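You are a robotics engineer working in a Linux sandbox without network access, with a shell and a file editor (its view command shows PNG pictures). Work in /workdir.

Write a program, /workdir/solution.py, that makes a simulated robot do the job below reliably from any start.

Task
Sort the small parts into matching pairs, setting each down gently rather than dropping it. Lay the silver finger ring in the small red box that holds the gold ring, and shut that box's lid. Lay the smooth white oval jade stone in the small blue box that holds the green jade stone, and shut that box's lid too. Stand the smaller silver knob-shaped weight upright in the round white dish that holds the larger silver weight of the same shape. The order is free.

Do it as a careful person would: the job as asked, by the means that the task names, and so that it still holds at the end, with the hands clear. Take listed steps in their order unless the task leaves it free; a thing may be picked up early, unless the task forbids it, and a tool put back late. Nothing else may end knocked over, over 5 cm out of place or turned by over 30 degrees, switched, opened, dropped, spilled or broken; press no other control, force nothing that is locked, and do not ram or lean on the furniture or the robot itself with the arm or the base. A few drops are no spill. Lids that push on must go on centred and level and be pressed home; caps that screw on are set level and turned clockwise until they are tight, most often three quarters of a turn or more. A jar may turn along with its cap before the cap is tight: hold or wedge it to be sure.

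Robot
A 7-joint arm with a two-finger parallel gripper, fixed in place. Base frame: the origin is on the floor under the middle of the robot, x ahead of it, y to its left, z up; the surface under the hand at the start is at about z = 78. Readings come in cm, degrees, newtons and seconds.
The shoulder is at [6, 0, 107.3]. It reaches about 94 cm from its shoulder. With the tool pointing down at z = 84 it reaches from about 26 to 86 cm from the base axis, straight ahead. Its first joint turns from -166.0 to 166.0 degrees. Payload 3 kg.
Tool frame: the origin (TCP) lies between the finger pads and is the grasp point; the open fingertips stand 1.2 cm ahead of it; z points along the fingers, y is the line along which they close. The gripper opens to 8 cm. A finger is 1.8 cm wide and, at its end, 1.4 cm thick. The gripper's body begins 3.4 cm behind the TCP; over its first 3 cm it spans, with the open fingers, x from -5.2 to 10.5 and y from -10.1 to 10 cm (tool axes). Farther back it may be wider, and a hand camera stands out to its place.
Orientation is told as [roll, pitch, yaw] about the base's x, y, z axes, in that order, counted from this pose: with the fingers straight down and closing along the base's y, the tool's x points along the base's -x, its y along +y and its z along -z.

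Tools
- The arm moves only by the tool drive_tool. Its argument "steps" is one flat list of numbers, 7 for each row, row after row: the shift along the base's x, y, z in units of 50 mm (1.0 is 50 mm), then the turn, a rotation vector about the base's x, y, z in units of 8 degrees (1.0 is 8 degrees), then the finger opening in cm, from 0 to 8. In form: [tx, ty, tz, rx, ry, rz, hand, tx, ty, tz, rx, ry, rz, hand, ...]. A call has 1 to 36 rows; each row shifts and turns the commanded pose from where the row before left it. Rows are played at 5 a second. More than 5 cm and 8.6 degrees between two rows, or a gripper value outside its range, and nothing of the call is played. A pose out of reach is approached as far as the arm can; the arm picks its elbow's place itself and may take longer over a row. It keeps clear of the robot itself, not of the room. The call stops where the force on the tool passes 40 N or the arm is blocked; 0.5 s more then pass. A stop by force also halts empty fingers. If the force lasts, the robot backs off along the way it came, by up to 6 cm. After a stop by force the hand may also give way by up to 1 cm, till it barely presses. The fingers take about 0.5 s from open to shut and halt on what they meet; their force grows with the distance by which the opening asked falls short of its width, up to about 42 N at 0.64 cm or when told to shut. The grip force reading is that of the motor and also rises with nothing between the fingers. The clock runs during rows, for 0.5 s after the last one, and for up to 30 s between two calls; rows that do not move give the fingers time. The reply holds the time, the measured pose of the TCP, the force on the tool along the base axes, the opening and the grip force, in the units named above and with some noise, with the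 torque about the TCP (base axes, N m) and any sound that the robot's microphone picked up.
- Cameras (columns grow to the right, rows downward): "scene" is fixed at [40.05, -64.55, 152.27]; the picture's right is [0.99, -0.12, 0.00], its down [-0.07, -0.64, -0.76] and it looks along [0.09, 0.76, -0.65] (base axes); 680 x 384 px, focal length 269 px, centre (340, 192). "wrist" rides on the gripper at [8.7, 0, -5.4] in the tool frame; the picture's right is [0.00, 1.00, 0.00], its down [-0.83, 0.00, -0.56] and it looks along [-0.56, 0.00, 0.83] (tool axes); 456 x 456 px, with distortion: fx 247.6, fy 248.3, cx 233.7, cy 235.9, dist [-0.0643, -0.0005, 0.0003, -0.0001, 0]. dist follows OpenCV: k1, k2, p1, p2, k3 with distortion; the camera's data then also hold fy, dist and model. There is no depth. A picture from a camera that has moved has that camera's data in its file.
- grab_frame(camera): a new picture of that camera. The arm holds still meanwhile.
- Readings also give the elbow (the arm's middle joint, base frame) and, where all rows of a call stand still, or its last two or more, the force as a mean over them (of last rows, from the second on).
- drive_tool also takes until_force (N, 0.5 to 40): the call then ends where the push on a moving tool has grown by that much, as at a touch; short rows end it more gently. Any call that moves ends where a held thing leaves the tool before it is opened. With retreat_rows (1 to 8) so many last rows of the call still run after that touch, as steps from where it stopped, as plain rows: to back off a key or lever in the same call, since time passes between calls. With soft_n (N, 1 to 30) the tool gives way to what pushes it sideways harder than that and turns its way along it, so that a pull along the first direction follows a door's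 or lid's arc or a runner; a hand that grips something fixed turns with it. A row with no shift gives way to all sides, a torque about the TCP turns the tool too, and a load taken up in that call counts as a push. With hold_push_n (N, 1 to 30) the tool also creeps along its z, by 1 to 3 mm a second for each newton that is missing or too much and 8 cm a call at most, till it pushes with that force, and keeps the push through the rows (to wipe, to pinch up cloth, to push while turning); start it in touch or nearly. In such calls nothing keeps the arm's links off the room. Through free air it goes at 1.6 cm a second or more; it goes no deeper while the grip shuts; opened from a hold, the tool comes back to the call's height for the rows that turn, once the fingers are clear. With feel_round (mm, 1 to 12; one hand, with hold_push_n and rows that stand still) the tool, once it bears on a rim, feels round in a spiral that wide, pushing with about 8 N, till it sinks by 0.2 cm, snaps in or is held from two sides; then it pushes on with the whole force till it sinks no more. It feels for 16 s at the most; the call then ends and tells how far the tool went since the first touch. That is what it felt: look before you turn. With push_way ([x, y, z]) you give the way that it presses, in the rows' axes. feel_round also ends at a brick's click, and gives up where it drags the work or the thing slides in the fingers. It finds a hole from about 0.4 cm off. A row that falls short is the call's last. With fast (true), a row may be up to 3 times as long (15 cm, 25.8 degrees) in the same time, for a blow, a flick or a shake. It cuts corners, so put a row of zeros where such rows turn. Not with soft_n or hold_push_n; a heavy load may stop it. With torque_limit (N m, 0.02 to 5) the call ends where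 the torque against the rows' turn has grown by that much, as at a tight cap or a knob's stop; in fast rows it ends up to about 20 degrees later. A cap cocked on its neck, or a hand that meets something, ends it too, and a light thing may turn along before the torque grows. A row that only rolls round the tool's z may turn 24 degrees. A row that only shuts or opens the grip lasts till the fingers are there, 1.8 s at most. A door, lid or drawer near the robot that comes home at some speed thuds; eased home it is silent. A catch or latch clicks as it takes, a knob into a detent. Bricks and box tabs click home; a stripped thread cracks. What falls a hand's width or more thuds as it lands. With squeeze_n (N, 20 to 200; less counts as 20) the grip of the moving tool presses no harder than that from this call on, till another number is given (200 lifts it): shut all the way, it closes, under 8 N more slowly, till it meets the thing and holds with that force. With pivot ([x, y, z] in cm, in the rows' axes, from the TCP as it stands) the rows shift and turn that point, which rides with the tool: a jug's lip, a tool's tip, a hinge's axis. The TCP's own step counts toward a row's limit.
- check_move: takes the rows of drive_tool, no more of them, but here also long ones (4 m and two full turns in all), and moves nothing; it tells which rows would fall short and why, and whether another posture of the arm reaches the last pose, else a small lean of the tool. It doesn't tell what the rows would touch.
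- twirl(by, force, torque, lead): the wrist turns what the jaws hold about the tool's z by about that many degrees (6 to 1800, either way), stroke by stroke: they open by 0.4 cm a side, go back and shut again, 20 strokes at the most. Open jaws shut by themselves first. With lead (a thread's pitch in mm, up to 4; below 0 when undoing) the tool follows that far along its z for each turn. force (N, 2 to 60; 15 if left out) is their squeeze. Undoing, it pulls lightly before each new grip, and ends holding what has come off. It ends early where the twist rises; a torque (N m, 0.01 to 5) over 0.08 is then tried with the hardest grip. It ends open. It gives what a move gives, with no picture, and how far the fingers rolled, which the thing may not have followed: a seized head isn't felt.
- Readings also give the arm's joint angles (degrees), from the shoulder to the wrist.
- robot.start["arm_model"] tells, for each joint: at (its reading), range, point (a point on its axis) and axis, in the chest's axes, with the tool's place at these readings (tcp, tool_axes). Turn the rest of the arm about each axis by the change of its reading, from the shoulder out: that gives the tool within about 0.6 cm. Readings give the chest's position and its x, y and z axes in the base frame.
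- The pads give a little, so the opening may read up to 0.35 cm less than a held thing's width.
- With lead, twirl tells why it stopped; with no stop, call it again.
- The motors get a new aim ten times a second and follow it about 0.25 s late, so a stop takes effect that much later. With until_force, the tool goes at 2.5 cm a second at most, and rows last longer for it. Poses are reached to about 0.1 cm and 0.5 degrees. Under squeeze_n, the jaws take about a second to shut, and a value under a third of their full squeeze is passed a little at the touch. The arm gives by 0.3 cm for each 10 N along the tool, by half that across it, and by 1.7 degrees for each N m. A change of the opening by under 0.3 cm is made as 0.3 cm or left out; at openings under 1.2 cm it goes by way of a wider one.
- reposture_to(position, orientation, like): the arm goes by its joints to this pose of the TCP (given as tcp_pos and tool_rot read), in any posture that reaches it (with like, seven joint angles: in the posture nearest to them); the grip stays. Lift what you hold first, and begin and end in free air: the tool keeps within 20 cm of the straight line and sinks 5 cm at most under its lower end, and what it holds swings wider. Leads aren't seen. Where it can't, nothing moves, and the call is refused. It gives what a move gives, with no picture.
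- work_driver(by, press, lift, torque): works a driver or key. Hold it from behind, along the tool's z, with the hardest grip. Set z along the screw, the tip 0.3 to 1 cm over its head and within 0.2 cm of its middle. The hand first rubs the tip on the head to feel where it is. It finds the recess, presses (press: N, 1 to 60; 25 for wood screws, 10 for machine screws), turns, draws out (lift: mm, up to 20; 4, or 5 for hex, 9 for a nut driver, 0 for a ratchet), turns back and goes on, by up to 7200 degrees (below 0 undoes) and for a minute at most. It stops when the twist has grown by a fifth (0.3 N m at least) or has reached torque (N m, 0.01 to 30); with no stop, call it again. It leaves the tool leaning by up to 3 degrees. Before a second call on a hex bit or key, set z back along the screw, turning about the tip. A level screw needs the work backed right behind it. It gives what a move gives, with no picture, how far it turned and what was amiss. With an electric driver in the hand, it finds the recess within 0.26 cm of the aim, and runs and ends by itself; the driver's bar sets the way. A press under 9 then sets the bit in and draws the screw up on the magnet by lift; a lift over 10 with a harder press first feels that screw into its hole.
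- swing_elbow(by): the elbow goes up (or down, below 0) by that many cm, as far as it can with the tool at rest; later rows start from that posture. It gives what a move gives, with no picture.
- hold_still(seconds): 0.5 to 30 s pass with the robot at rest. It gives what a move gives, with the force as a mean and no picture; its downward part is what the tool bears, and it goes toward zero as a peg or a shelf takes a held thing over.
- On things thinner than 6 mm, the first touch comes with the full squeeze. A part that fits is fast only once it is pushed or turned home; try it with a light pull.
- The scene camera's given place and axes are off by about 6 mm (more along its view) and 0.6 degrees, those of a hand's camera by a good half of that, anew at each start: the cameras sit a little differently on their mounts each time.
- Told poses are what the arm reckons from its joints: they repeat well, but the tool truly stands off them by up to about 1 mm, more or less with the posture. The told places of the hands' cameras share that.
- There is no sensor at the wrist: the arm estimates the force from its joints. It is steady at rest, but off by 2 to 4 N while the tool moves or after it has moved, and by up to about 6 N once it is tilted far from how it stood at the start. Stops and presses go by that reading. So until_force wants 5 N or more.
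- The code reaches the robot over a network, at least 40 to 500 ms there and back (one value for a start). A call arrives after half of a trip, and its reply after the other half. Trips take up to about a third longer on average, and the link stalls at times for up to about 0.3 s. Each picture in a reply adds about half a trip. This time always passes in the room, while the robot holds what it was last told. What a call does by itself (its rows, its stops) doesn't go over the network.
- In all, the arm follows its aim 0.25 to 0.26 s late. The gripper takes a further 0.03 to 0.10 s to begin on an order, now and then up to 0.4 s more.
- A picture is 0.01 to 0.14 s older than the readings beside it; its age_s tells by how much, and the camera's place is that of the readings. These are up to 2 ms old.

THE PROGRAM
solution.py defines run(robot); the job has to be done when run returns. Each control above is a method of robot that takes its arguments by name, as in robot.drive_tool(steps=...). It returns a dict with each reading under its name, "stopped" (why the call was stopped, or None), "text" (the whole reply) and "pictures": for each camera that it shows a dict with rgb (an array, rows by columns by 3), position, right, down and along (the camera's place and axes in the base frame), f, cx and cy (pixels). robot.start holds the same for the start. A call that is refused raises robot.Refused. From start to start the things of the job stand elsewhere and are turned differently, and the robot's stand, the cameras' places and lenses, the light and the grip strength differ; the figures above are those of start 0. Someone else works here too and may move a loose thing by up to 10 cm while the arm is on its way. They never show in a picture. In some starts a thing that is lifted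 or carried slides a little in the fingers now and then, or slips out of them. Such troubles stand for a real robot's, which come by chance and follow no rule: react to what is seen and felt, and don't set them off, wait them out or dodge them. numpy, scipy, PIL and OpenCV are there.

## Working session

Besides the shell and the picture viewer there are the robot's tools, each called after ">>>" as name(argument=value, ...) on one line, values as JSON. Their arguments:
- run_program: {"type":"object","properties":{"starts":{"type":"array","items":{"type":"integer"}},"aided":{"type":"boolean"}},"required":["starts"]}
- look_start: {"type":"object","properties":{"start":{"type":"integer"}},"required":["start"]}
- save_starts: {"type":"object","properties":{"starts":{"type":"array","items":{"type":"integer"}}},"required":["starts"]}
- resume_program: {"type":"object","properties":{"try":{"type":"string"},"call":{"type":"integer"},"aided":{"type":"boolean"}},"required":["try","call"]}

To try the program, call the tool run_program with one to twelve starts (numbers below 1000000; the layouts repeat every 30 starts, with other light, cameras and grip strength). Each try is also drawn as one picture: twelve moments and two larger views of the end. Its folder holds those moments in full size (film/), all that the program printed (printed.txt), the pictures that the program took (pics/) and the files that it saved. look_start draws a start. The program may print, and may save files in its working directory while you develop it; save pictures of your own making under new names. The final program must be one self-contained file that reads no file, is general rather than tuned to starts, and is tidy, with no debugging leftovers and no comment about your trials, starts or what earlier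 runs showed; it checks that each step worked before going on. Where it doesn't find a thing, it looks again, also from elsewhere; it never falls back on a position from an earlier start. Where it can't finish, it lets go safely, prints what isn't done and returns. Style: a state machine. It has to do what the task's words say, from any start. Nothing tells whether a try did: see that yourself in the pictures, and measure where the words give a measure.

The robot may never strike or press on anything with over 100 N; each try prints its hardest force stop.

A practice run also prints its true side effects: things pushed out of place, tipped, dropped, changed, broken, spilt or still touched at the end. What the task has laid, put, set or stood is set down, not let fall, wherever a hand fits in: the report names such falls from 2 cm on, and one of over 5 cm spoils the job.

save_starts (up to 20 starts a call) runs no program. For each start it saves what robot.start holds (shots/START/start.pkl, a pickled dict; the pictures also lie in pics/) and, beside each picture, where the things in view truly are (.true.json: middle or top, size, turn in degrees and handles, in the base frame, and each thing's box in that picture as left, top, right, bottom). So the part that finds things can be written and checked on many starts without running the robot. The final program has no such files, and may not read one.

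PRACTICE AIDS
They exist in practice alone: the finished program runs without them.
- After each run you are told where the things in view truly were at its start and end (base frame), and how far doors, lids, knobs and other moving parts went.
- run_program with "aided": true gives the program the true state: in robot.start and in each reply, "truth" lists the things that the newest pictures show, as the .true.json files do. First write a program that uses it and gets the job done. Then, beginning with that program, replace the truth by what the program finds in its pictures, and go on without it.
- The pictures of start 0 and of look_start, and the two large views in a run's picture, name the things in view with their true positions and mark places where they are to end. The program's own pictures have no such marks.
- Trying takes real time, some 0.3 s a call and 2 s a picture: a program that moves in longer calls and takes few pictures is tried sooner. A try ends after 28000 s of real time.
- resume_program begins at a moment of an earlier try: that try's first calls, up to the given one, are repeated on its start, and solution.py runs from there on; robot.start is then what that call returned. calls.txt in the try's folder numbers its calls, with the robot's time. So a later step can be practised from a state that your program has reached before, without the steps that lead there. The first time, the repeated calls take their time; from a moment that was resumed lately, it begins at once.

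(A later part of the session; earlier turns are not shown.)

View /workdir/dev/sc0.png

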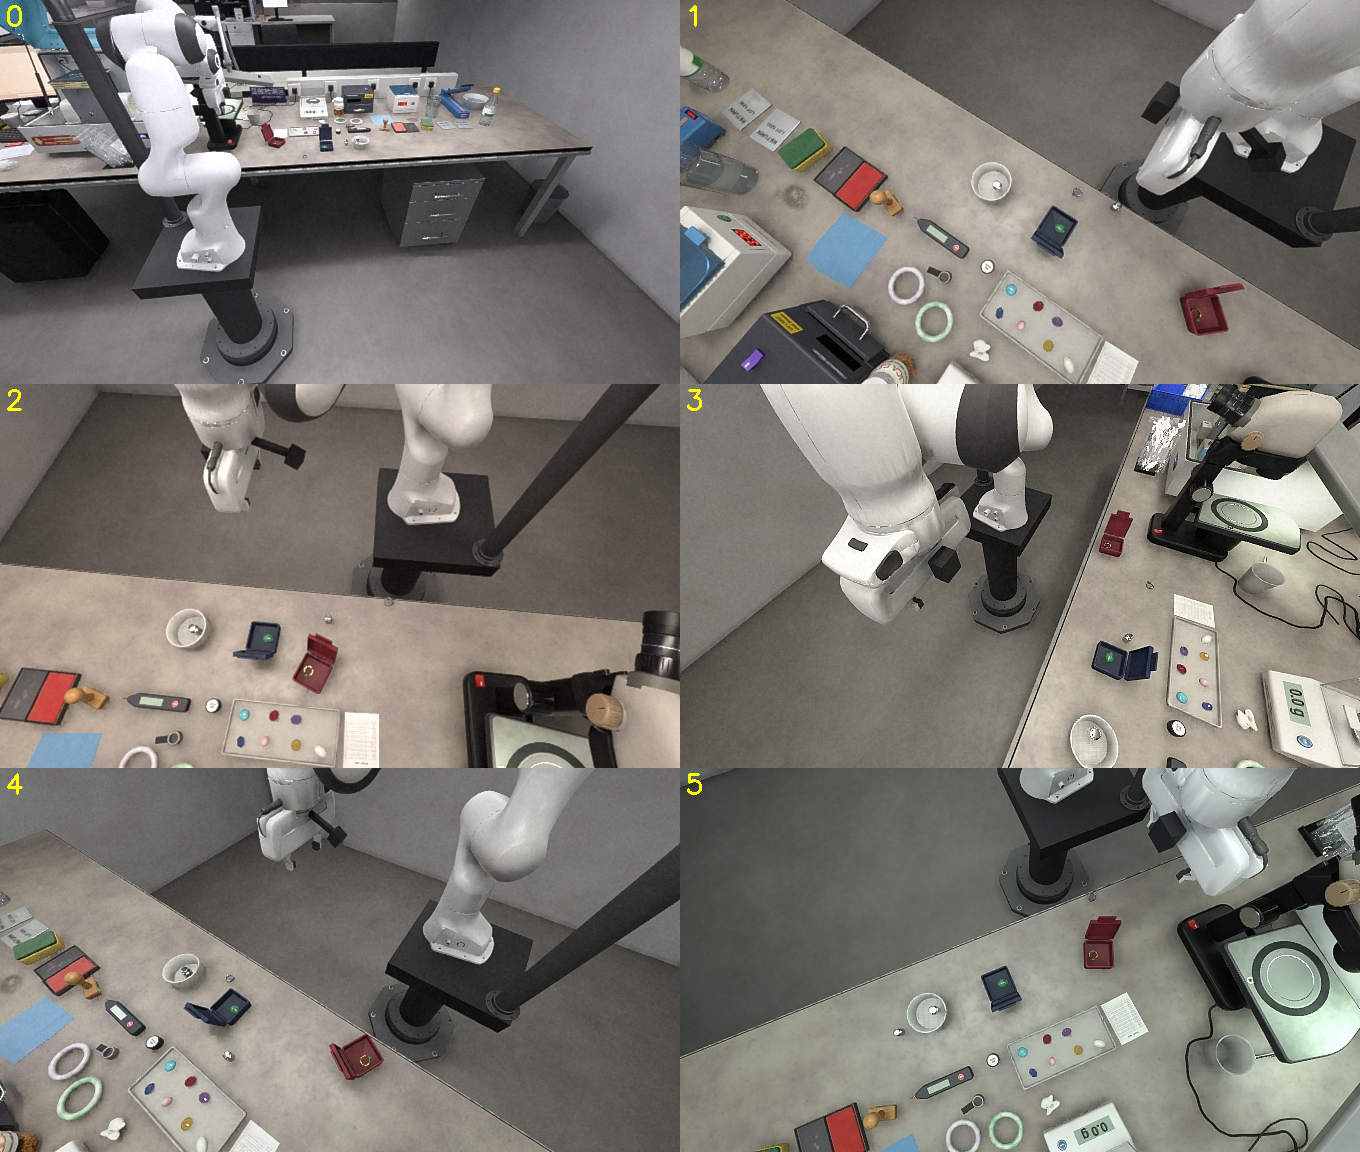

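```bash
cd /workdir; cat > dev/tab2.py <<'E'
import json,pickle,numpy as np
for s in range(30):
    d=pickle.load(open(f'shots/{s}/start.pkl','rb'))
    th={}
    for c in ('scene','wrist'):
        for t in json.load(open(f'shots/{s}/pics/000_{c}.true.json'))['things']:
            th[(t['name'],tuple(t.get('centre',t.get('top'))))]=t
    L=list(th.values())
    bl=[t for t in L if t['name']=='blue box lid'][0]
    boxes=[t for t in L if t['name']=='stone box']
    bb=min(boxes,key=lambda t:np.hypot(*(np.array(t['centre'])-bl['centre'])[:2]))
    a=np.radians(bb['yaw']);R=np.array([[np.cos(a),np.sin(a)],[-np.sin(a),np.cos(a)]])
    f=lambda p:np.round(R@(np.array(p[:2])-bb['centre'][:2]),1).tolist()
    rb=[t for t in boxes if t is not bb]
    ring=[t for t in L if t['name']=='ring' and t['centre'][2]<78.6]
    w=[t for t in L if t['name']=='test weight' and t['size'][2]<3.5]
    print(s,'blue',bb['centre'][:2],bb['yaw'],'robot',f([0,0]),'tcp',f(d['tcp_pos']),d['tcp_pos'][2],'| red',[(f(t['centre']),t['yaw']-bb['yaw']) for t in rb],'ring',[f(t['centre']) for t in ring],'w',[f(t['centre']) for t in w], 'cam',f(d['pictures']['scene']['position']))
E
python3 dev/tab2.py
```

```text
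0 blue [47.0, 59.0] 0.0 robot [-47.0, -59.0] tcp [-46.4, -3.1] 103.92 | red [([-26.2, 6.8], 60.0)] ring [[-11.6, -6.9]] w [[10.8, 2.2]] cam [-7.0, -123.6]
1 blue [37.0, 54.0] 0.0 robot [-37.0, -54.0] tcp [-5.2, -15.2] 101.86 | red [([-35.0, -1.4], -139.0)] ring [[0.1, -9.8]] w [[-9.1, -11.5]] cam [3.1, 10.9]
2 blue [42.0, 49.0] 0.0 robot [-42.0, -49.0] tcp [-0.1, -21.2] 109.41 | red [([-12.9, 7.0], 159.0)] ring [[-29.9, -12.4]] w [[-15.0, -6.0]] cam [-20.0, 15.8]
3 blue [54.0, -42.0] -90.0 robot [-42.0, -54.0] tcp [10.4, -35.3] 105.64 | red [([-38.6, -7.6], 94.0)] ring [[-28.3, 6.8]] w [[-7.5, 3.1]] cam [22.7, -14.1]
4 blue [42.0, 59.0] 0.0 robot [-42.0, -59.0] tcp [-1.3, -32.6] 104.32 | red [([-33.4, -8.2], -27.0)] ring [[7.3, -5.7]] w [[-8.8, 8.5]] cam [-36.8, 5.7]
5 blue [42.0, 54.0] 0.0 robot [-42.0, -54.0] tcp [-32.8, -4.5] 111.06 | red [([-25.7, 2.8], 157.0)] ring [[-31.3, -11.9]] w [[26.2, 1.5]] cam [-2.0, 10.9]
6 blue [47.0, 49.0] 0.0 robot [-47.0, -49.0] tcp [-51.5, -8.2] 110.05 | red [([-24.8, 1.9], -69.0)] ring [[-23.6, -5.8]] w [[13.9, 11.8]] cam [-6.7, -113.5]
7 blue [42.0, 54.0] 0.0 robot [-42.0, -54.0] tcp [-22.4, -20.4] 110.35 | red [([-28.1, 8.3], 8.0)] ring [[-24.2, -4.0]] w [[13.8, -10.2]] cam [-36.8, -4.0]
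8 blue [42.0, 59.0] 0.0 robot [-42.0, -59.0] tcp [-0.1, -22.5] 103.41 | red [([-29.2, -10.1], 124.0)] ring [[-24.2, 4.1]] w [[-7.2, 0.4]] cam [-19.8, -8.9]
9 blue [47.0, 54.0] 0.0 robot [-47.0, -54.0] tcp [-2.8, -32.6] 112.37 | red [([-26.7, 1.7], -179.0)] ring [[-8.4, 0.8]] w [[13.1, 8.5]] cam [-24.8, 10.8]
10 blue [42.0, 54.0] 0.0 robot [-42.0, -54.0] tcp [-6.6, -10.5] 103.21 | red [([-26.6, 2.9], 107.0)] ring [[9.9, 2.6]] w [[-13.3, -8.0]] cam [-36.8, 11.1]
11 blue [42.0, 54.0] 0.0 robot [-42.0, -54.0] tcp [-21.4, -16.7] 105.09 | red [([-9.4, 6.4], 66.0)] ring [[-15.8, -11.9]] w [[26.9, -7.9]] cam [-36.9, 10.9]
12 blue [64.3, 12.0] -45.0 robot [-37.0, -54.0] tcp [-43.2, -3.7] 108.71 | red [([-39.0, 0.2], -129.0)] ring [[-10.9, 5.1]] w [[-8.3, -1.5]] cam [12.7, -95.9]
13 blue [42.0, 54.0] 0.0 robot [-42.0, -54.0] tcp [-30.0, -7.2] 104.74 | red [([-10.9, 3.0], 74.0)] ring [[3.3, -12.1]] w [[29.0, 0.9]] cam [-2.1, 10.8]
14 blue [49.0, -37.0] -90.0 robot [-37.0, -49.0] tcp [-11.3, -5.4] 105.58 | red [([-38.1, 0.8], 27.0)] ring [[-21.8, 9.5]] w [[9.0, 8.2]] cam [12.7, -43.7]
15 blue [37.0, 59.0] 0.0 robot [-37.0, -59.0] tcp [-41.0, -9.1] 107.33 | red [([-23.5, -9.5], -171.0)] ring [[-8.3, 1.2]] w [[10.5, 8.3]] cam [2.8, 6.0]
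16 blue [60.8, 8.5] -45.0 robot [-37.0, -49.0] tcp [-45.0, -1.1] 105.28 | red [([-31.0, -1.3], 82.0)] ring [[-18.0, -5.2]] w [[26.5, -9.1]] cam [12.2, -91.0]
17 blue [37.0, 54.0] 0.0 robot [-37.0, -54.0] tcp [-27.2, -4.2] 102.65 | red [([-34.7, -9.2], -160.0)] ring [[-2.2, 7.3]] w [[8.8, -4.5]] cam [2.8, 10.9]
18 blue [42.0, 54.0] 0.0 robot [-42.0, -54.0] tcp [-5.0, -22.6] 108.11 | red [([-23.2, 7.8], -24.0)] ring [[-32.1, -7.8]] w [[31.1, -1.8]] cam [-2.1, 11.0]
19 blue [42.0, 54.0] 0.0 robot [-42.0, -54.0] tcp [-53.6, -6.1] 106.03 | red [([-37.2, 11.7], 32.0)] ring [[-4.3, 6.8]] w [[-4.2, -8.5]] cam [-20.1, 10.8]
20 blue [67.9, 15.6] -45.0 robot [-37.0, -59.0] tcp [0.4, -34.5] 106.05 | red [([-25.2, -6.9], 57.0)] ring [[-29.1, 2.6]] w [[4.2, 6.4]] cam [-43.9, 4.3]
21 blue [47.0, 59.0] 0.0 robot [-47.0, -59.0] tcp [-7.6, -47.4] 112.53 | red [([-35.6, 0.3], 63.0)] ring [[1.9, -10.8]] w [[26.7, -1.1]] cam [-41.7, 5.9]
22 blue [37.0, 59.0] 0.0 robot [-37.0, -59.0] tcp [-29.6, -21.7] 108.72 | red [([-27.3, 3.2], 10.0)] ring [[-5.3, 8.0]] w [[0.4, 10.1]] cam [-15.1, 5.8]
23 blue [47.0, 49.0] 0.0 robot [-47.0, -49.0] tcp [0.5, -19.6] 109.19 | red [([-28.1, -0.8], -77.0)] ring [[-18.2, 9.6]] w [[25.6, -12.3]] cam [-24.8, 15.9]
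24 blue [64.3, 4.9] -45.0 robot [-42.0, -48.9] tcp [-7.4, -15.0] 104.67 | red [([-31.5, -3.1], 122.0)] ring [[-2.1, 9.0]] w [[30.9, -4.3]] cam [-84.1, 0.8]
25 blue [37.0, 49.0] 0.0 robot [-37.0, -49.0] tcp [-1.2, -16.2] 110.92 | red [([-28.1, -1.3], 69.0)] ring [] w [[17.2, -12.2]] cam [-32.0, 15.8]
26 blue [42.0, 54.0] 0.0 robot [-42.0, -54.0] tcp [-24.3, -8.0] 111.04 | red [([-16.6, -5.2], 141.0)] ring [[6.9, 0.8]] w [[7.4, 9.9]] cam [-2.2, 10.7]
27 blue [47.0, 54.0] 0.0 robot [-47.0, -54.0] tcp [-26.1, -6.1] 107.48 | red [([-37.4, 5.6], -40.0)] ring [[-10.8, -11.1]] w [[-10.1, 7.3]] cam [-6.8, -118.6]
28 blue [47.0, 54.0] 0.0 robot [-47.0, -54.0] tcp [-7.6, -42.3] 104.24 | red [([-37.8, 2.1], -25.0)] ring [[9.9, -1.8]] w [[10.7, 5.6]] cam [-24.7, 10.9]
29 blue [37.0, 49.0] 0.0 robot [-37.0, -49.0] tcp [-21.0, 3.5] 106.71 | red [([-31.6, 9.1], -51.0)] ring [[-9.9, -3.2]] w [[13.4, 11.0]] cam [2.8, -113.4]
```

View /workdir/dev/sc2.png

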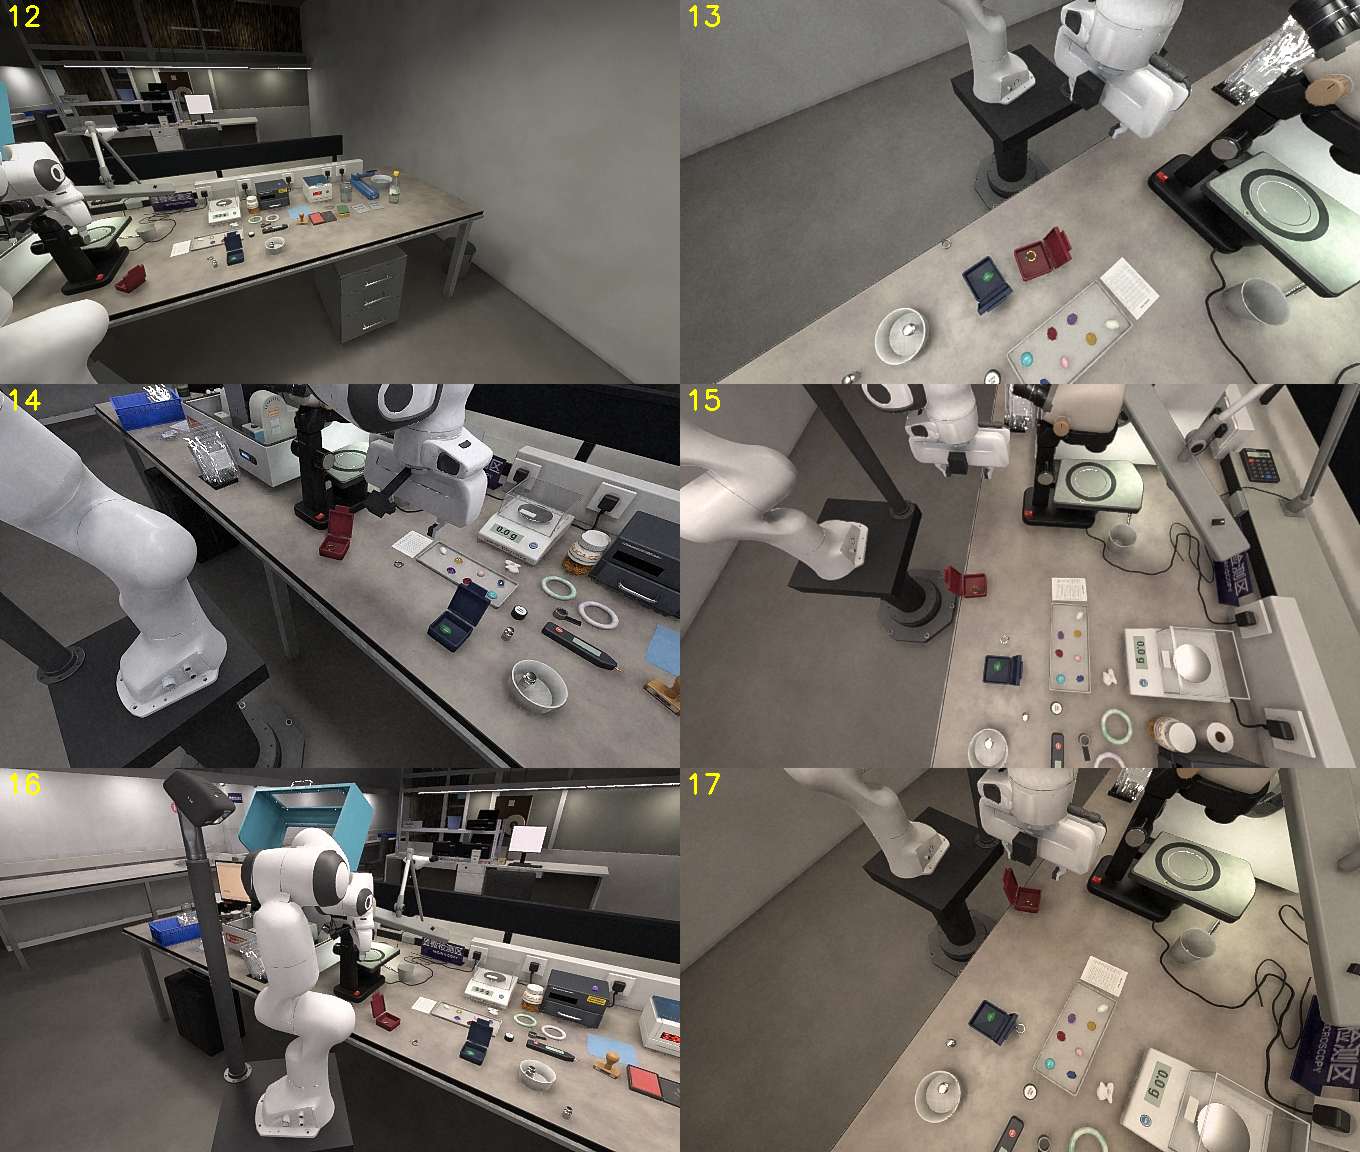

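View /workdir/dev/sc3.png

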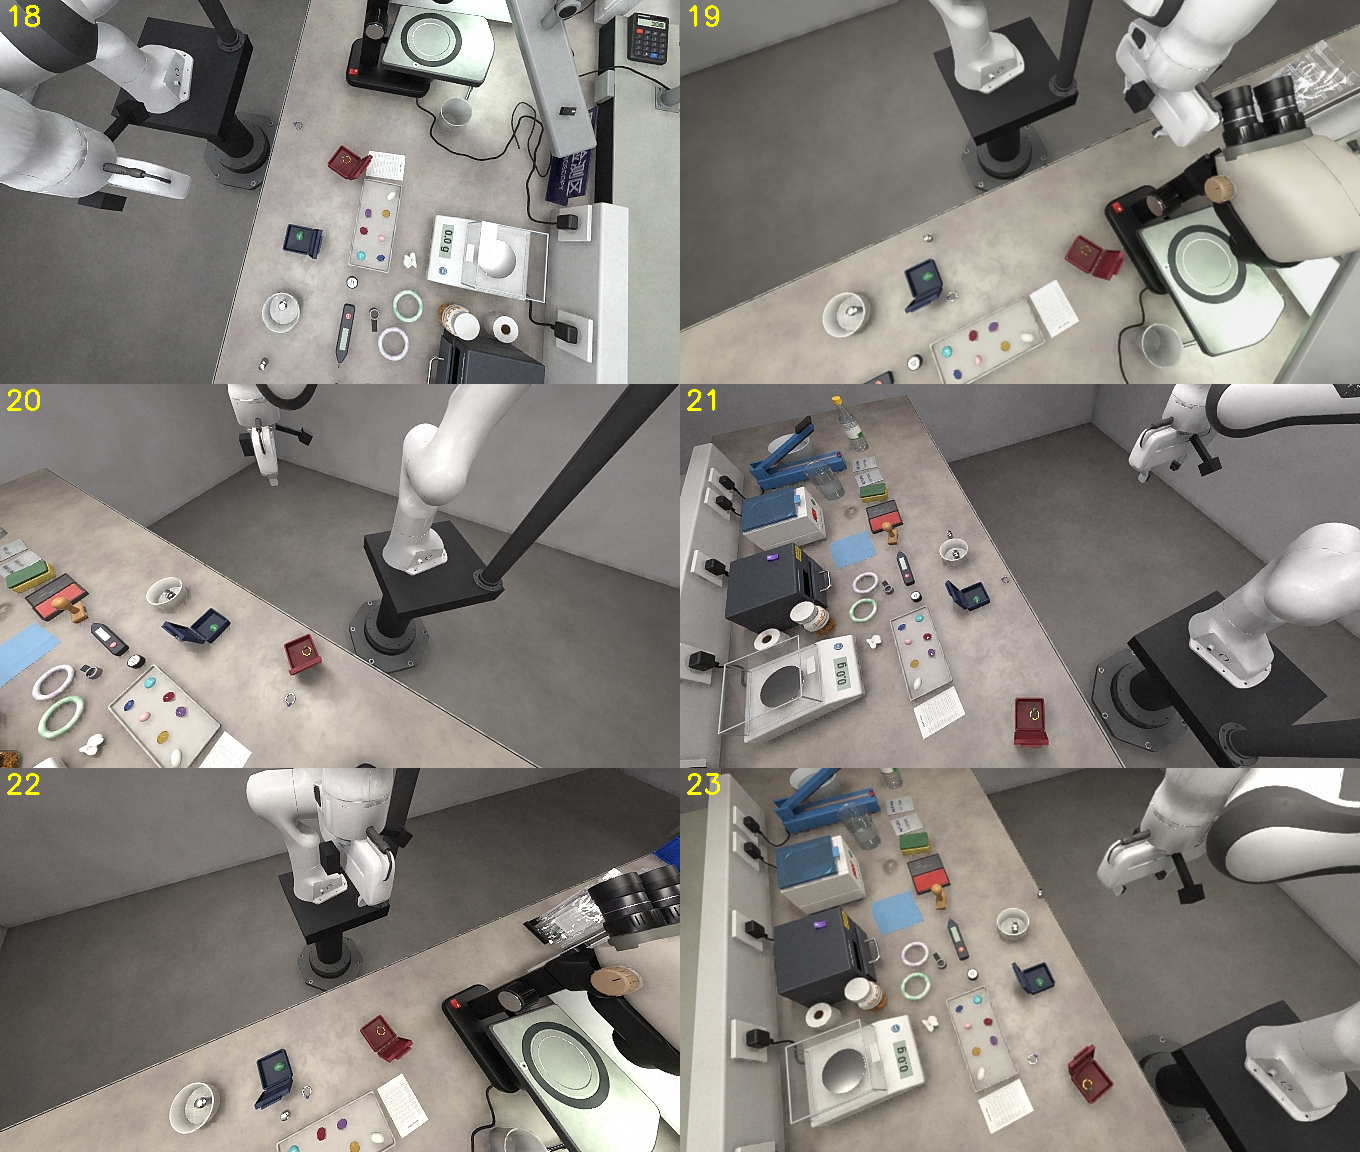

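View /workdir/dev/sc4.png

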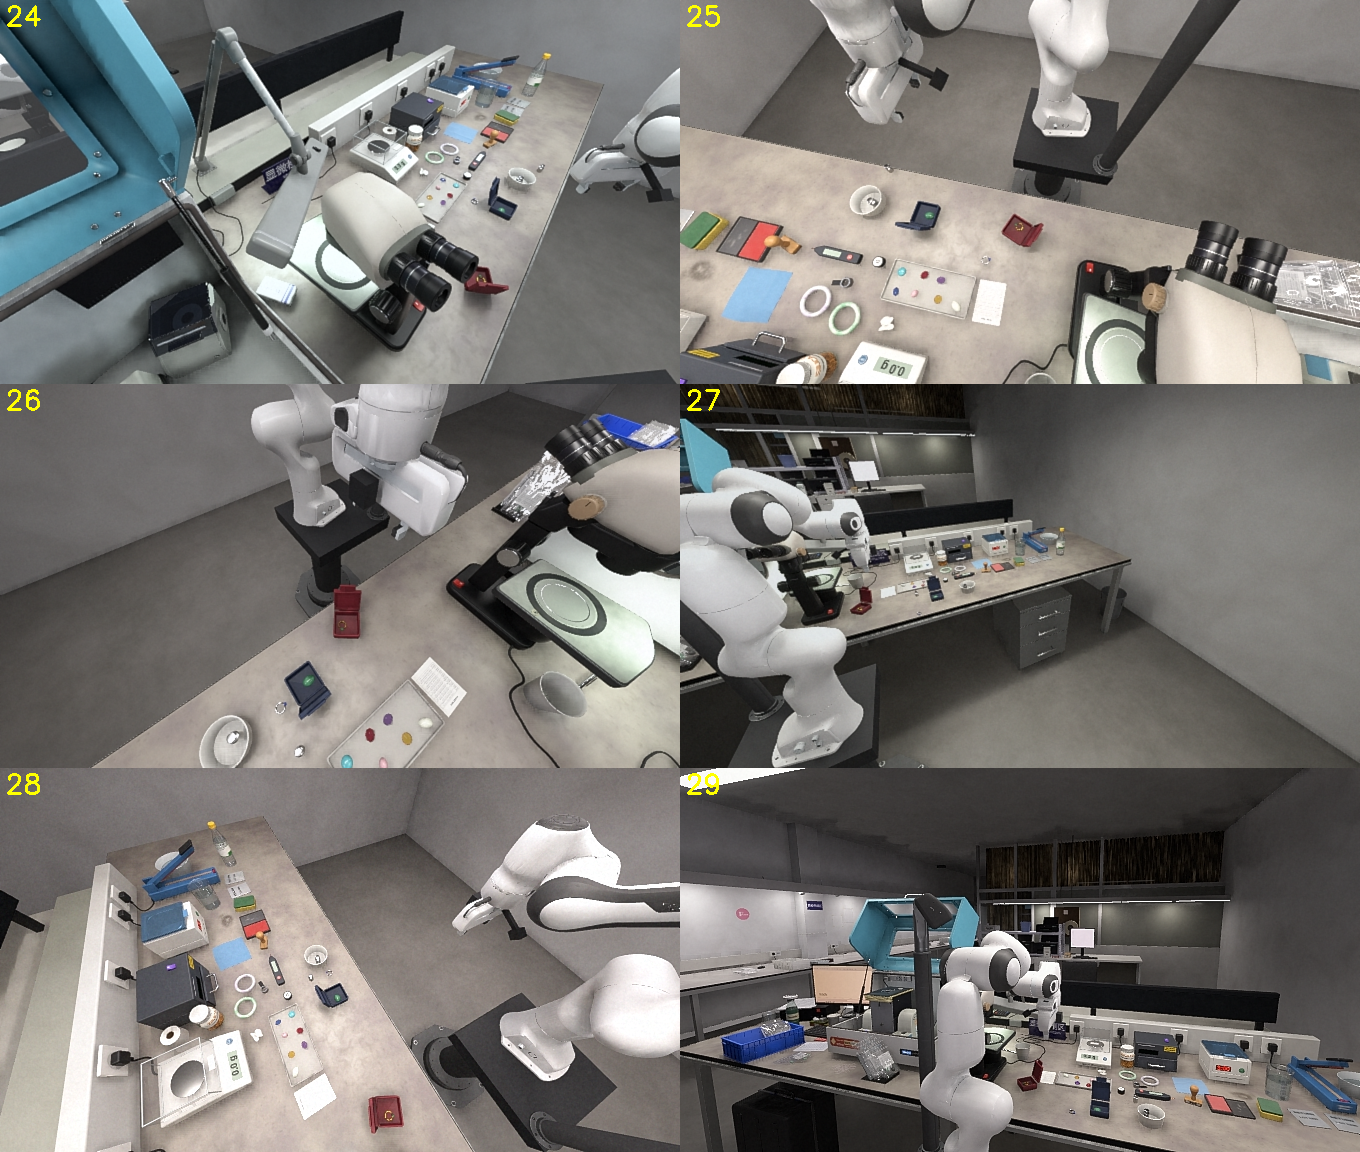

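```bash
cd /workdir; cat > dev/lib0.py <<'E'
import numpy as np, cv2, pickle
from scipy.spatial.transform import Rotation as Rot
R0=np.diag([-1.,1,-1])
def rot_of(rpy): return Rot.from_euler('xyz',rpy,degrees=True).as_matrix()@R0
def Rz(a): return Rot.from_euler('z',a,degrees=True).as_matrix()
def pose(yaw,pitch=0,roll=0):
    return Rz(yaw)@Rot.from_euler('y',pitch,degrees=True).as_matrix()@Rot.from_euler('x',roll,degrees=True).as_matrix()@R0
class Arm:
    def __init__(s,robot):
        s.r=robot; s.last=robot.start; s.p=np.array(s.last['tcp_pos'],float); s.R=rot_of(s.last['tool_rot']); s.g=8.0; s.n=0; s.log=[]
    def go(s,p=None,R=None,g=None,step=3.0,**kw):
        p=s.p if p is None else np.array(p,float); R=s.R if R is None else R
        if g is not None: s.g=g
        rv=Rot.from_matrix(R@s.R.T).as_rotvec(degrees=True); d=p-s.p
        n=int(max(1,np.ceil(np.linalg.norm(d)/step),np.ceil(np.linalg.norm(rv)/7.5)))
        rows=[list(d/n/5)+list(rv/n/8)+[s.g]]*n
        for i in range(0,n,36):
            s.last=s.r.drive_tool(steps=[float(v) for r in rows[i:i+36] for v in r],**kw)
        s.p=p;s.R=R
        L=s.last
        print('go',np.round(p,2),'->',L['tcp_pos'],L['tool_rot'],'F',L['contact_force'],'w',L['gripper_width'],L['gripper_force'],'q',L['joint angles'],L['stopped'],list(L.get('pictures',{})))
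        if L['stopped']:
            s.p=np.array(L['tcp_pos'],float); s.R=rot_of(L['tool_rot'])
        return L
    def snap(s,name,cam='wrist'):
        r=s.r.grab_frame(camera=cam)
        s.log.append((name,r)); pickle.dump(s.log,open('log.pkl','wb'))
        return r
E
cat dev/lib0.py > solution.py; cat >> solution.py <<'E'
def run(robot):
    a=Arm(robot)
    L=a.go([37,44,104]); print(L['text'])
    r=a.snap('a'); print(r['text'], r.keys())
    print(robot.check_move(steps=[8,8,0,0,0,0,8]))
    a.go([37,48,96],pose(90,15)); a.snap('blue')
    a.go([37,52,90],pose(90,0)); a.snap('blue2')
    a.go([37,46,92],pose(0,0));  
    a.go([37.1,44.2,84],pose(0,0)); a.snap('ring'); a.snap('s','scene')
    a.go(g=2.0); a.snap('ring2')
    a.go([27.9,42.5,86],g=4); a.snap('w')
    a.go([40,46,100]);a.go([56,52,92],pose(45)); a.snap('dish')
    a.go([22,66,100],pose(80)); a.go([21,73,88],pose(80,-10),g=8); a.snap('jade')
    a.go([22,66,100],pose(80)); a.go([10,50,100],pose(100)); a.snap('red'); 
    a.go([6,54,95],pose(180)); a.snap('red2'); 
    a.go([25,50,112],pose(150,-30)); a.snap('micro'); a.snap('s','scene')
E
```

```text
(no output)
```

>>> run_program(starts=[1], aided=true)

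```text
start 1: the program ran to its end; ended at 33 s after 29 calls; force stops 0; side effects: none; picture: runs/004_start1/film.png
truly, at the start (base frame, cm): ring middle [37.1, 44.2, 78.4], turned 150.0 degrees; stone box middle [2.0, 52.6, 79.3], turned -139.0 degrees; red box lid middle [5.5, 48.6, 84.5], turned to 105.0 degrees (shut 0.0, open 105.0); jade stone middle [20.4, 76.3, 78.9], turned 148.0 degrees; stone box middle [37.0, 54.0, 79.3], turned 0.0 degrees; blue box lid middle [37.0, 59.3, 84.5], turned to 105.0 degrees (shut 0.0, open 105.0); test weight middle [27.9, 42.5, 79.6], turned -53.0 degrees; gel dish top [55.0, 54.0, 78.4], turned 0.0 degrees; jade stone middle [36.0, 54.0, 78.9], turned 0.0 degrees; test weight middle [53.5, 54.0, 80.4], turned 0.0 degrees; desiccant dish middle [55.0, 54.0, 80.0], turned 0.0 degrees; ruby stone middle [31.4, 70.6, 79.0], turned 54.0 degrees; amethyst stone middle [26.5, 70.9, 79.1], turned 7.0 degrees; ring middle [2.8, 53.6, 78.8], turned -139.0 degrees; turquoise stone middle [38.0, 71.2, 78.8], turned 101.0 degrees; reference mirror middle [45.0, 70.0, 79.0], turned 0.0 degrees
truly, at the end (base frame, cm): ring middle [37.1, 44.2, 78.4], turned 150.0 degrees; stone box middle [2.0, 52.6, 79.3], turned -139.0 degrees; red box lid middle [5.5, 48.6, 84.5], turned to 105.0 degrees (shut 0.0, open 105.0); jade stone middle [20.4, 76.3, 78.9], turned 148.0 degrees; stone box middle [37.0, 54.0, 79.3], turned 0.0 degrees; blue box lid middle [37.0, 59.3, 84.5], turned to 105.0 degrees (shut 0.0, open 105.0); test weight middle [27.9, 42.5, 79.6], turned -53.0 degrees; gel dish top [55.0, 54.0, 78.4], turned 0.0 degrees; jade stone middle [36.0, 54.0, 78.9], turned 0.0 degrees; amethyst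 stone middle [26.5, 70.9, 79.1], turned 7.0 degrees; ruby stone middle [31.4, 70.6, 79.0], turned 54.0 degrees; ring middle [2.8, 53.6, 78.8], turned -139.0 degrees; sorting tray middle [29.0, 73.5, 78.6], turned 0.0 degrees; turquoise stone middle [38.0, 71.2, 78.8], turned 101.0 degrees; citrine stone middle [25.7, 75.8, 79.0], turned -165.0 degrees; quartz stone middle [32.4, 75.7, 79.0], turned -118.0 degrees
truly, parts that move: red box lid turns from 0 (shut) to 105 (open) degrees: 105 at the start, 105 to 105 on the way, 105 at the end; blue box lid turns from 0 (shut) to 105 (open) degrees: 105 at the start, 105 to 105 on the way, 105 at the end; diamond tester power button slides from 0 (shut) to 2 (open) mm: -0 at the start, -0 to -0 on the way, -0 at the end; microscope lamp switch turns from -12 (shut) to 12 (open) degrees: -12 at the start, -12 to -12 on the way, -12 at the end; focus knob turns from -90 (shut) to 180 (open) degrees: -0.8 at the start, -0.8 to -0.8 on the way, -0.8 at the end; zoom knob turns from 0 (shut) to 180 (open) degrees: 0 at the start, 0 to 0 on the way, 0 at the end
quoise stone', 'centre': [38.0, 71.2, 78.8], 'size': [2.4, 2.4, 0.8], 'yaw': 101.0, 'tilt': 0, 'foot_top_z': [78.4, 79.2]}, {'name': 'amethyst stone', 'centre': [26.5, 70.9, 79.1], 'size': [2.5, 1.8, 1.4], 'yaw': 7.0, 'tilt': 0, 'foot_top_z': [78.4, 79.7]}, {'name': 'diamond tester power button', 'centre': [53.0, 70.5, 80.1], 'handles': [[53.0, 70.5, 80.3]], 'moves': 'slides', 'axis': [0.0, 0.0, -1.0], 'now': -0.0, 'shut_open': [0.0, 0.2]}], 'pictures': {}}
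go [37. 48. 96.] -> [36.98, 48.04, 95.9] [-0.1, 15.0, 90.1] F [-1.2, -0.4, -0.7] w 7.99 0.1 q [52.5, 18.3, 7.5, 109.3, -10.9, 66.0, -24.6] None []
go [37. 52. 90.] -> [36.95, 52.01, 89.95] [-0.1, 0.2, 90.0] F [0.4, -0.4, 1.0] w 7.99 0.0 q [52.4, 22.7, 7.2, 114.9, -4.4, 42.9, -27.7] None []
go [37. 46. 92.] -> [36.99, 46.03, 91.94] [0.0, 0.0, -0.3] F [1.2, 1.8, 0.4] w 7.99 0.0 q [60.5, 13.3, -4.5, 125.7, 1.6, 41.1, 55.3] None []
go [37.1 44.2 84. ] -> [37.1, 44.23, 83.98] [0.0, 0.0, -0.1] F [0.2, 0.2, -0.5] w 7.99 0.1 q [58.8, 21.0, -3.7, 129.2, 2.7, 29.9, 53.1] None []
go [37.1 44.2 84. ] -> [37.07, 44.21, 83.97] [0.0, 0.0, -0.1] F [0.0, -0.1, -0.6] w 2.01 0.0 q [58.8, 20.9, -3.7, 129.2, 2.6, 29.9, 53.2] None []
go [27.9 42.5 86. ] -> [27.87, 42.53, 85.94] [0.0, -0.1, -0.1] F [1.4, -0.5, -0.3] w 3.98 0.1 q [64.6, 10.6, -1.7, 141.8, 0.5, 27.5, 62.6] None []
go [ 40.  46. 100.] -> [40.02, 46.01, 99.92] [-0.1, 0.2, -0.1] F [1.7, 0.0, -0.6] w 3.98 0.0 q [57.8, 8.7, -4.4, 118.6, 0.9, 53.0, 53.0] None []
go [56. 52. 92.] -> [56.04, 52.07, 92.05] [-0.1, 0.3, 45.4] F [-0.2, -1.0, 0.4] w 3.98 0.1 q [48.2, 40.0, -2.7, 82.1, 2.0, 58.3, -0.3] None []
go [ 22.  66. 100.] -> [21.98, 66.11, 100.02] [-0.1, -0.1, 79.8] F [1.2, -0.7, 0.0] w 3.98 0.0 q [68.6, 26.8, 9.3, 92.1, -4.8, 61.3, -0.6] None []
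go [21. 73. 88.] -> [20.92, 73.11, 88.04] [0.1, -9.9, 79.9] F [0.4, 0.6, 0.0] w 7.99 0.1 q [71.3, 43.1, 8.7, 86.7, -8.2, 40.9, 3.0] None []
go [ 22.  66. 100.] -> [21.99, 66.04, 100.02] [0.0, -0.1, 79.9] F [-0.2, 0.5, -1.4] w 7.99 0.0 q [67.4, 26.8, 10.7, 92.2, -5.5, 61.4, -0.3] None []
go [ 10.  50. 100.] -> [9.94, 50.03, 100.01] [-0.1, 0.1, 100.1] F [1.2, -0.2, -0.6] w 7.99 0.2 q [67.1, -2.8, 18.3, 132.9, 1.1, 49.8, -15.4] None []
go [ 6. 54. 95.] -> [6.07, 54.04, 95.08] [0.1, 0.0, -179.6] F [-0.8, 0.2, -0.1] w 7.99 0.1 q [66.5, 8.6, 23.6, 127.7, -4.9, 44.6, -87.0] None []
go [ 25.  50. 112.] -> [24.99, 50.01, 112.08] [0.2, -30.1, 149.8] F [1.3, 0.6, -0.4] w 7.99 0.1 q [49.1, -4.3, 10.5, 118.7, 33.2, 69.5, -103.4] None []
```

```bash
cd /workdir; ls -R runs/004_start1; cut -c1-600 runs/004_start1/printed.txt | head -50; cat runs/004_start1/calls.txt | cut -c1-150 | head; cat > dev/showlog.py <<'E'
import pickle,sys,cv2,numpy as np
log=pickle.load(open(sys.argv[1],'rb'))
names=sys.argv[3].split(','); sc=float(sys.argv[4]) if len(sys.argv)>4 else 1.5
ims=[]
for n,r in log:
    if n in names:
        im=list(r['pictures'].values())[0]['rgb'][:,:,::-1]
        ims.append(cv2.resize(im,None,fx=sc,fy=sc,interpolation=cv2.INTER_CUBIC))
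while len(ims)%2: ims.append(ims[0]*0)
cv2.imwrite(sys.argv[2],np.vstack([np.hstack(ims[i:i+2]) for i in range(0,len(ims),2)]))
E
python3 dev/showlog.py runs/004_start1/log.pkl dev/v1.png a,blue,blue2,ring2;python3 dev/showlog.py runs/004_start1/log.pkl dev/v2.png w,dish,jade,red2
```

```text
runs/004_start1:
calls.txt
film
film.png
log.pkl
pics
printed.txt
solution.py

runs/004_start1/film:
00_0s.png
01_6s.png
02_6s.png
03_11s.png
04_16s.png
05_22s.png
06_22s.png
07_27s.png
08_33s.png
09_33s.png
10_33s.png
11_33s.png

runs/004_start1/pics:
000_scene.json
000_scene.png
000_wrist.json
000_wrist.png
002_wrist.json
002_wrist.png
005_wrist.json
005_wrist.png
008_wrist.json
008_wrist.png
011_wrist.json
011_wrist.png
012_scene.json
012_scene.png
014_wrist.json
014_wrist.png
016_wrist.json
016_wrist.png
020_wrist.json
020_wrist.png
024_wrist.json
024_wrist.png
028_wrist.json
028_wrist.png
030_wrist.json
030_wrist.png
033_wrist.json
033_wrist.png
034_scene.json
034_scene.png
go [ 37.  44. 104.] -> [37.01, 44.0, 104.0] [0.0, 0.1, -0.2] F [0.4, -0.8, 0.4] w 7.99 0.1 q [54.9, 0.3, -0.1, 122.9, 0.1, 56.8, 55.0] None []
t: 1.2
tcp_pos: [37.01, 44.0, 104.0]
tool_rot: [0.0, 0.1, -0.2]
contact_force: [0.4, -0.8, 0.4]
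moment: [0.07, -0.02, -0.1]
gripper_width: 7.99
gripper_force: 0.1
joint angles: [54.9, 0.3, -0.1, 122.9, 0.1, 56.8, 55.0]
elbow: [10.9, 6.91, 138.9]
joints allow a turn about the tool's z of: [60.0, -260.0]
chest position: [0.0, -0.01, 107.3]
chest axes: [[1.0, 0.0, 0.0], [0.0, 1.0, 0.0001], [0.0, -0.0001, 1.0]]
taken dict_keys(['stopped', 'text', 'taken', 'truth', 'pictures'])
{'stopped': None, 'text': 'would fall short: row 1 (row 1: the arm is stretched; short by 31.5 cm and 0.0 degrees; no clear posture reaches the last pose from here)', 'would fall short': 'row 1 (row 1: the arm is stretched; short by 31.5 cm and 0.0 degrees; no clear posture reaches the last pose from here)', 'truth': [{'name': 'ring', 'centre': [37.1, 44.2, 78.4], 'size': [2.2, 2.7, 0.8], 'yaw': 150.0, 'tilt': 0, 'foot_top_z': [78.0, 78.8]}, {'name': 'stone box', 'centre': [2.0, 52.6, 79.3], 'size': [7.0, 7.0, 2.6], 'yaw': -139.0, 'tilt': 0, 'foot_top_z': [78.0, 80.6]}, {'name': 'red box lid',
go [37. 48. 96.] -> [36.98, 48.04, 95.9] [-0.1, 15.0, 90.1] F [-1.2, -0.4, -0.7] w 7.99 0.1 q [52.5, 18.3, 7.5, 109.3, -10.9, 66.0, -24.6] None []
go [37. 52. 90.] -> [36.95, 52.01, 89.95] [-0.1, 0.2, 90.0] F [0.4, -0.4, 1.0] w 7.99 0.0 q [52.4, 22.7, 7.2, 114.9, -4.4, 42.9, -27.7] None []
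go [37. 46. 92.] -> [36.99, 46.03, 91.94] [0.0, 0.0, -0.3] F [1.2, 1.8, 0.4] w 7.99 0.0 q [60.5, 13.3, -4.5, 125.7, 1.6, 41.1, 55.3] None []
go [37.1 44.2 84. ] -> [37.1, 44.23, 83.98] [0.0, 0.0, -0.1] F [0.2, 0.2, -0.5] w 7.99 0.1 q [58.8, 21.0, -3.7, 129.2, 2.7, 29.9, 53.1] None []
go [37.1 44.2 84. ] -> [37.07, 44.21, 83.97] [0.0, 0.0, -0.1] F [0.0, -0.1, -0.6] w 2.01 0.0 q [58.8, 20.9, -3.7, 129.2, 2.6, 29.9, 53.2] None []
go [27.9 42.5 86. ] -> [27.87, 42.53, 85.94] [0.0, -0.1, -0.1] F [1.4, -0.5, -0.3] w 3.98 0.1 q [64.6, 10.6, -1.7, 141.8, 0.5, 27.5, 62.6] None []
go [ 40.  46. 100.] -> [40.02, 46.01, 99.92] [-0.1, 0.2, -0.1] F [1.7, 0.0, -0.6] w 3.98 0.0 q [57.8, 8.7, -4.4, 118.6, 0.9, 53.0, 53.0] None []
go [56. 52. 92.] -> [56.04, 52.07, 92.05] [-0.1, 0.3, 45.4] F [-0.2, -1.0, 0.4] w 3.98 0.1 q [48.2, 40.0, -2.7, 82.1, 2.0, 58.3, -0.3] None []
go [ 22.  66. 100.] -> [21.98, 66.11, 100.02] [-0.1, -0.1, 79.8] F [1.2, -0.7, 0.0] w 3.98 0.0 q [68.6, 26.8, 9.3, 92.1, -4.8, 61.3, -0.6] None []
go [21. 73. 88.] -> [20.92, 73.11, 88.04] [0.1, -9.9, 79.9] F [0.4, 0.6, 0.0] w 7.99 0.1 q [71.3, 43.1, 8.7, 86.7, -8.2, 40.9, 3.0] None []
go [ 22.  66. 100.] -> [21.99, 66.04, 100.02] [0.0, -0.1, 79.9] F [-0.2, 0.5, -1.4] w 7.99 0.0 q [67.4, 26.8, 10.7, 92.2, -5.5, 61.4, -0.3] None []
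go [ 10.  50. 100.] -> [9.94, 50.03, 100.01] [-0.1, 0.1, 100.1] F [1.2, -0.2, -0.6] w 7.99 0.2 q [67.1, -2.8, 18.3, 132.9, 1.1, 49.8, -15.4] None []
go [ 6. 54. 95.] -> [6.07, 54.04, 95.08] [0.1, 0.0, -179.6] F [-0.8, 0.2, -0.1] w 7.99 0.1 q [66.5, 8.6, 23.6, 127.7, -4.9, 44.6, -87.0] None []
go [ 25.  50. 112.] -> [24.99, 50.01, 112.08] [0.2, -30.1, 149.8] F [1.3, 0.6, -0.4] w 7.99 0.1 q [49.1, -4.3, 10.5, 118.7, 33.2, 69.5, -103.4] None []
1 1.2 s drive_tool
2 1.3 s grab_frame
3 1.4 s check_move
4 4.7 s drive_tool
5 4.8 s grab_frame
6 6.1 s drive_tool
7 6.2 s grab_frame
8 9.2 s drive_tool
9 10.5 s drive_tool
10 10.6 s grab_frame
```

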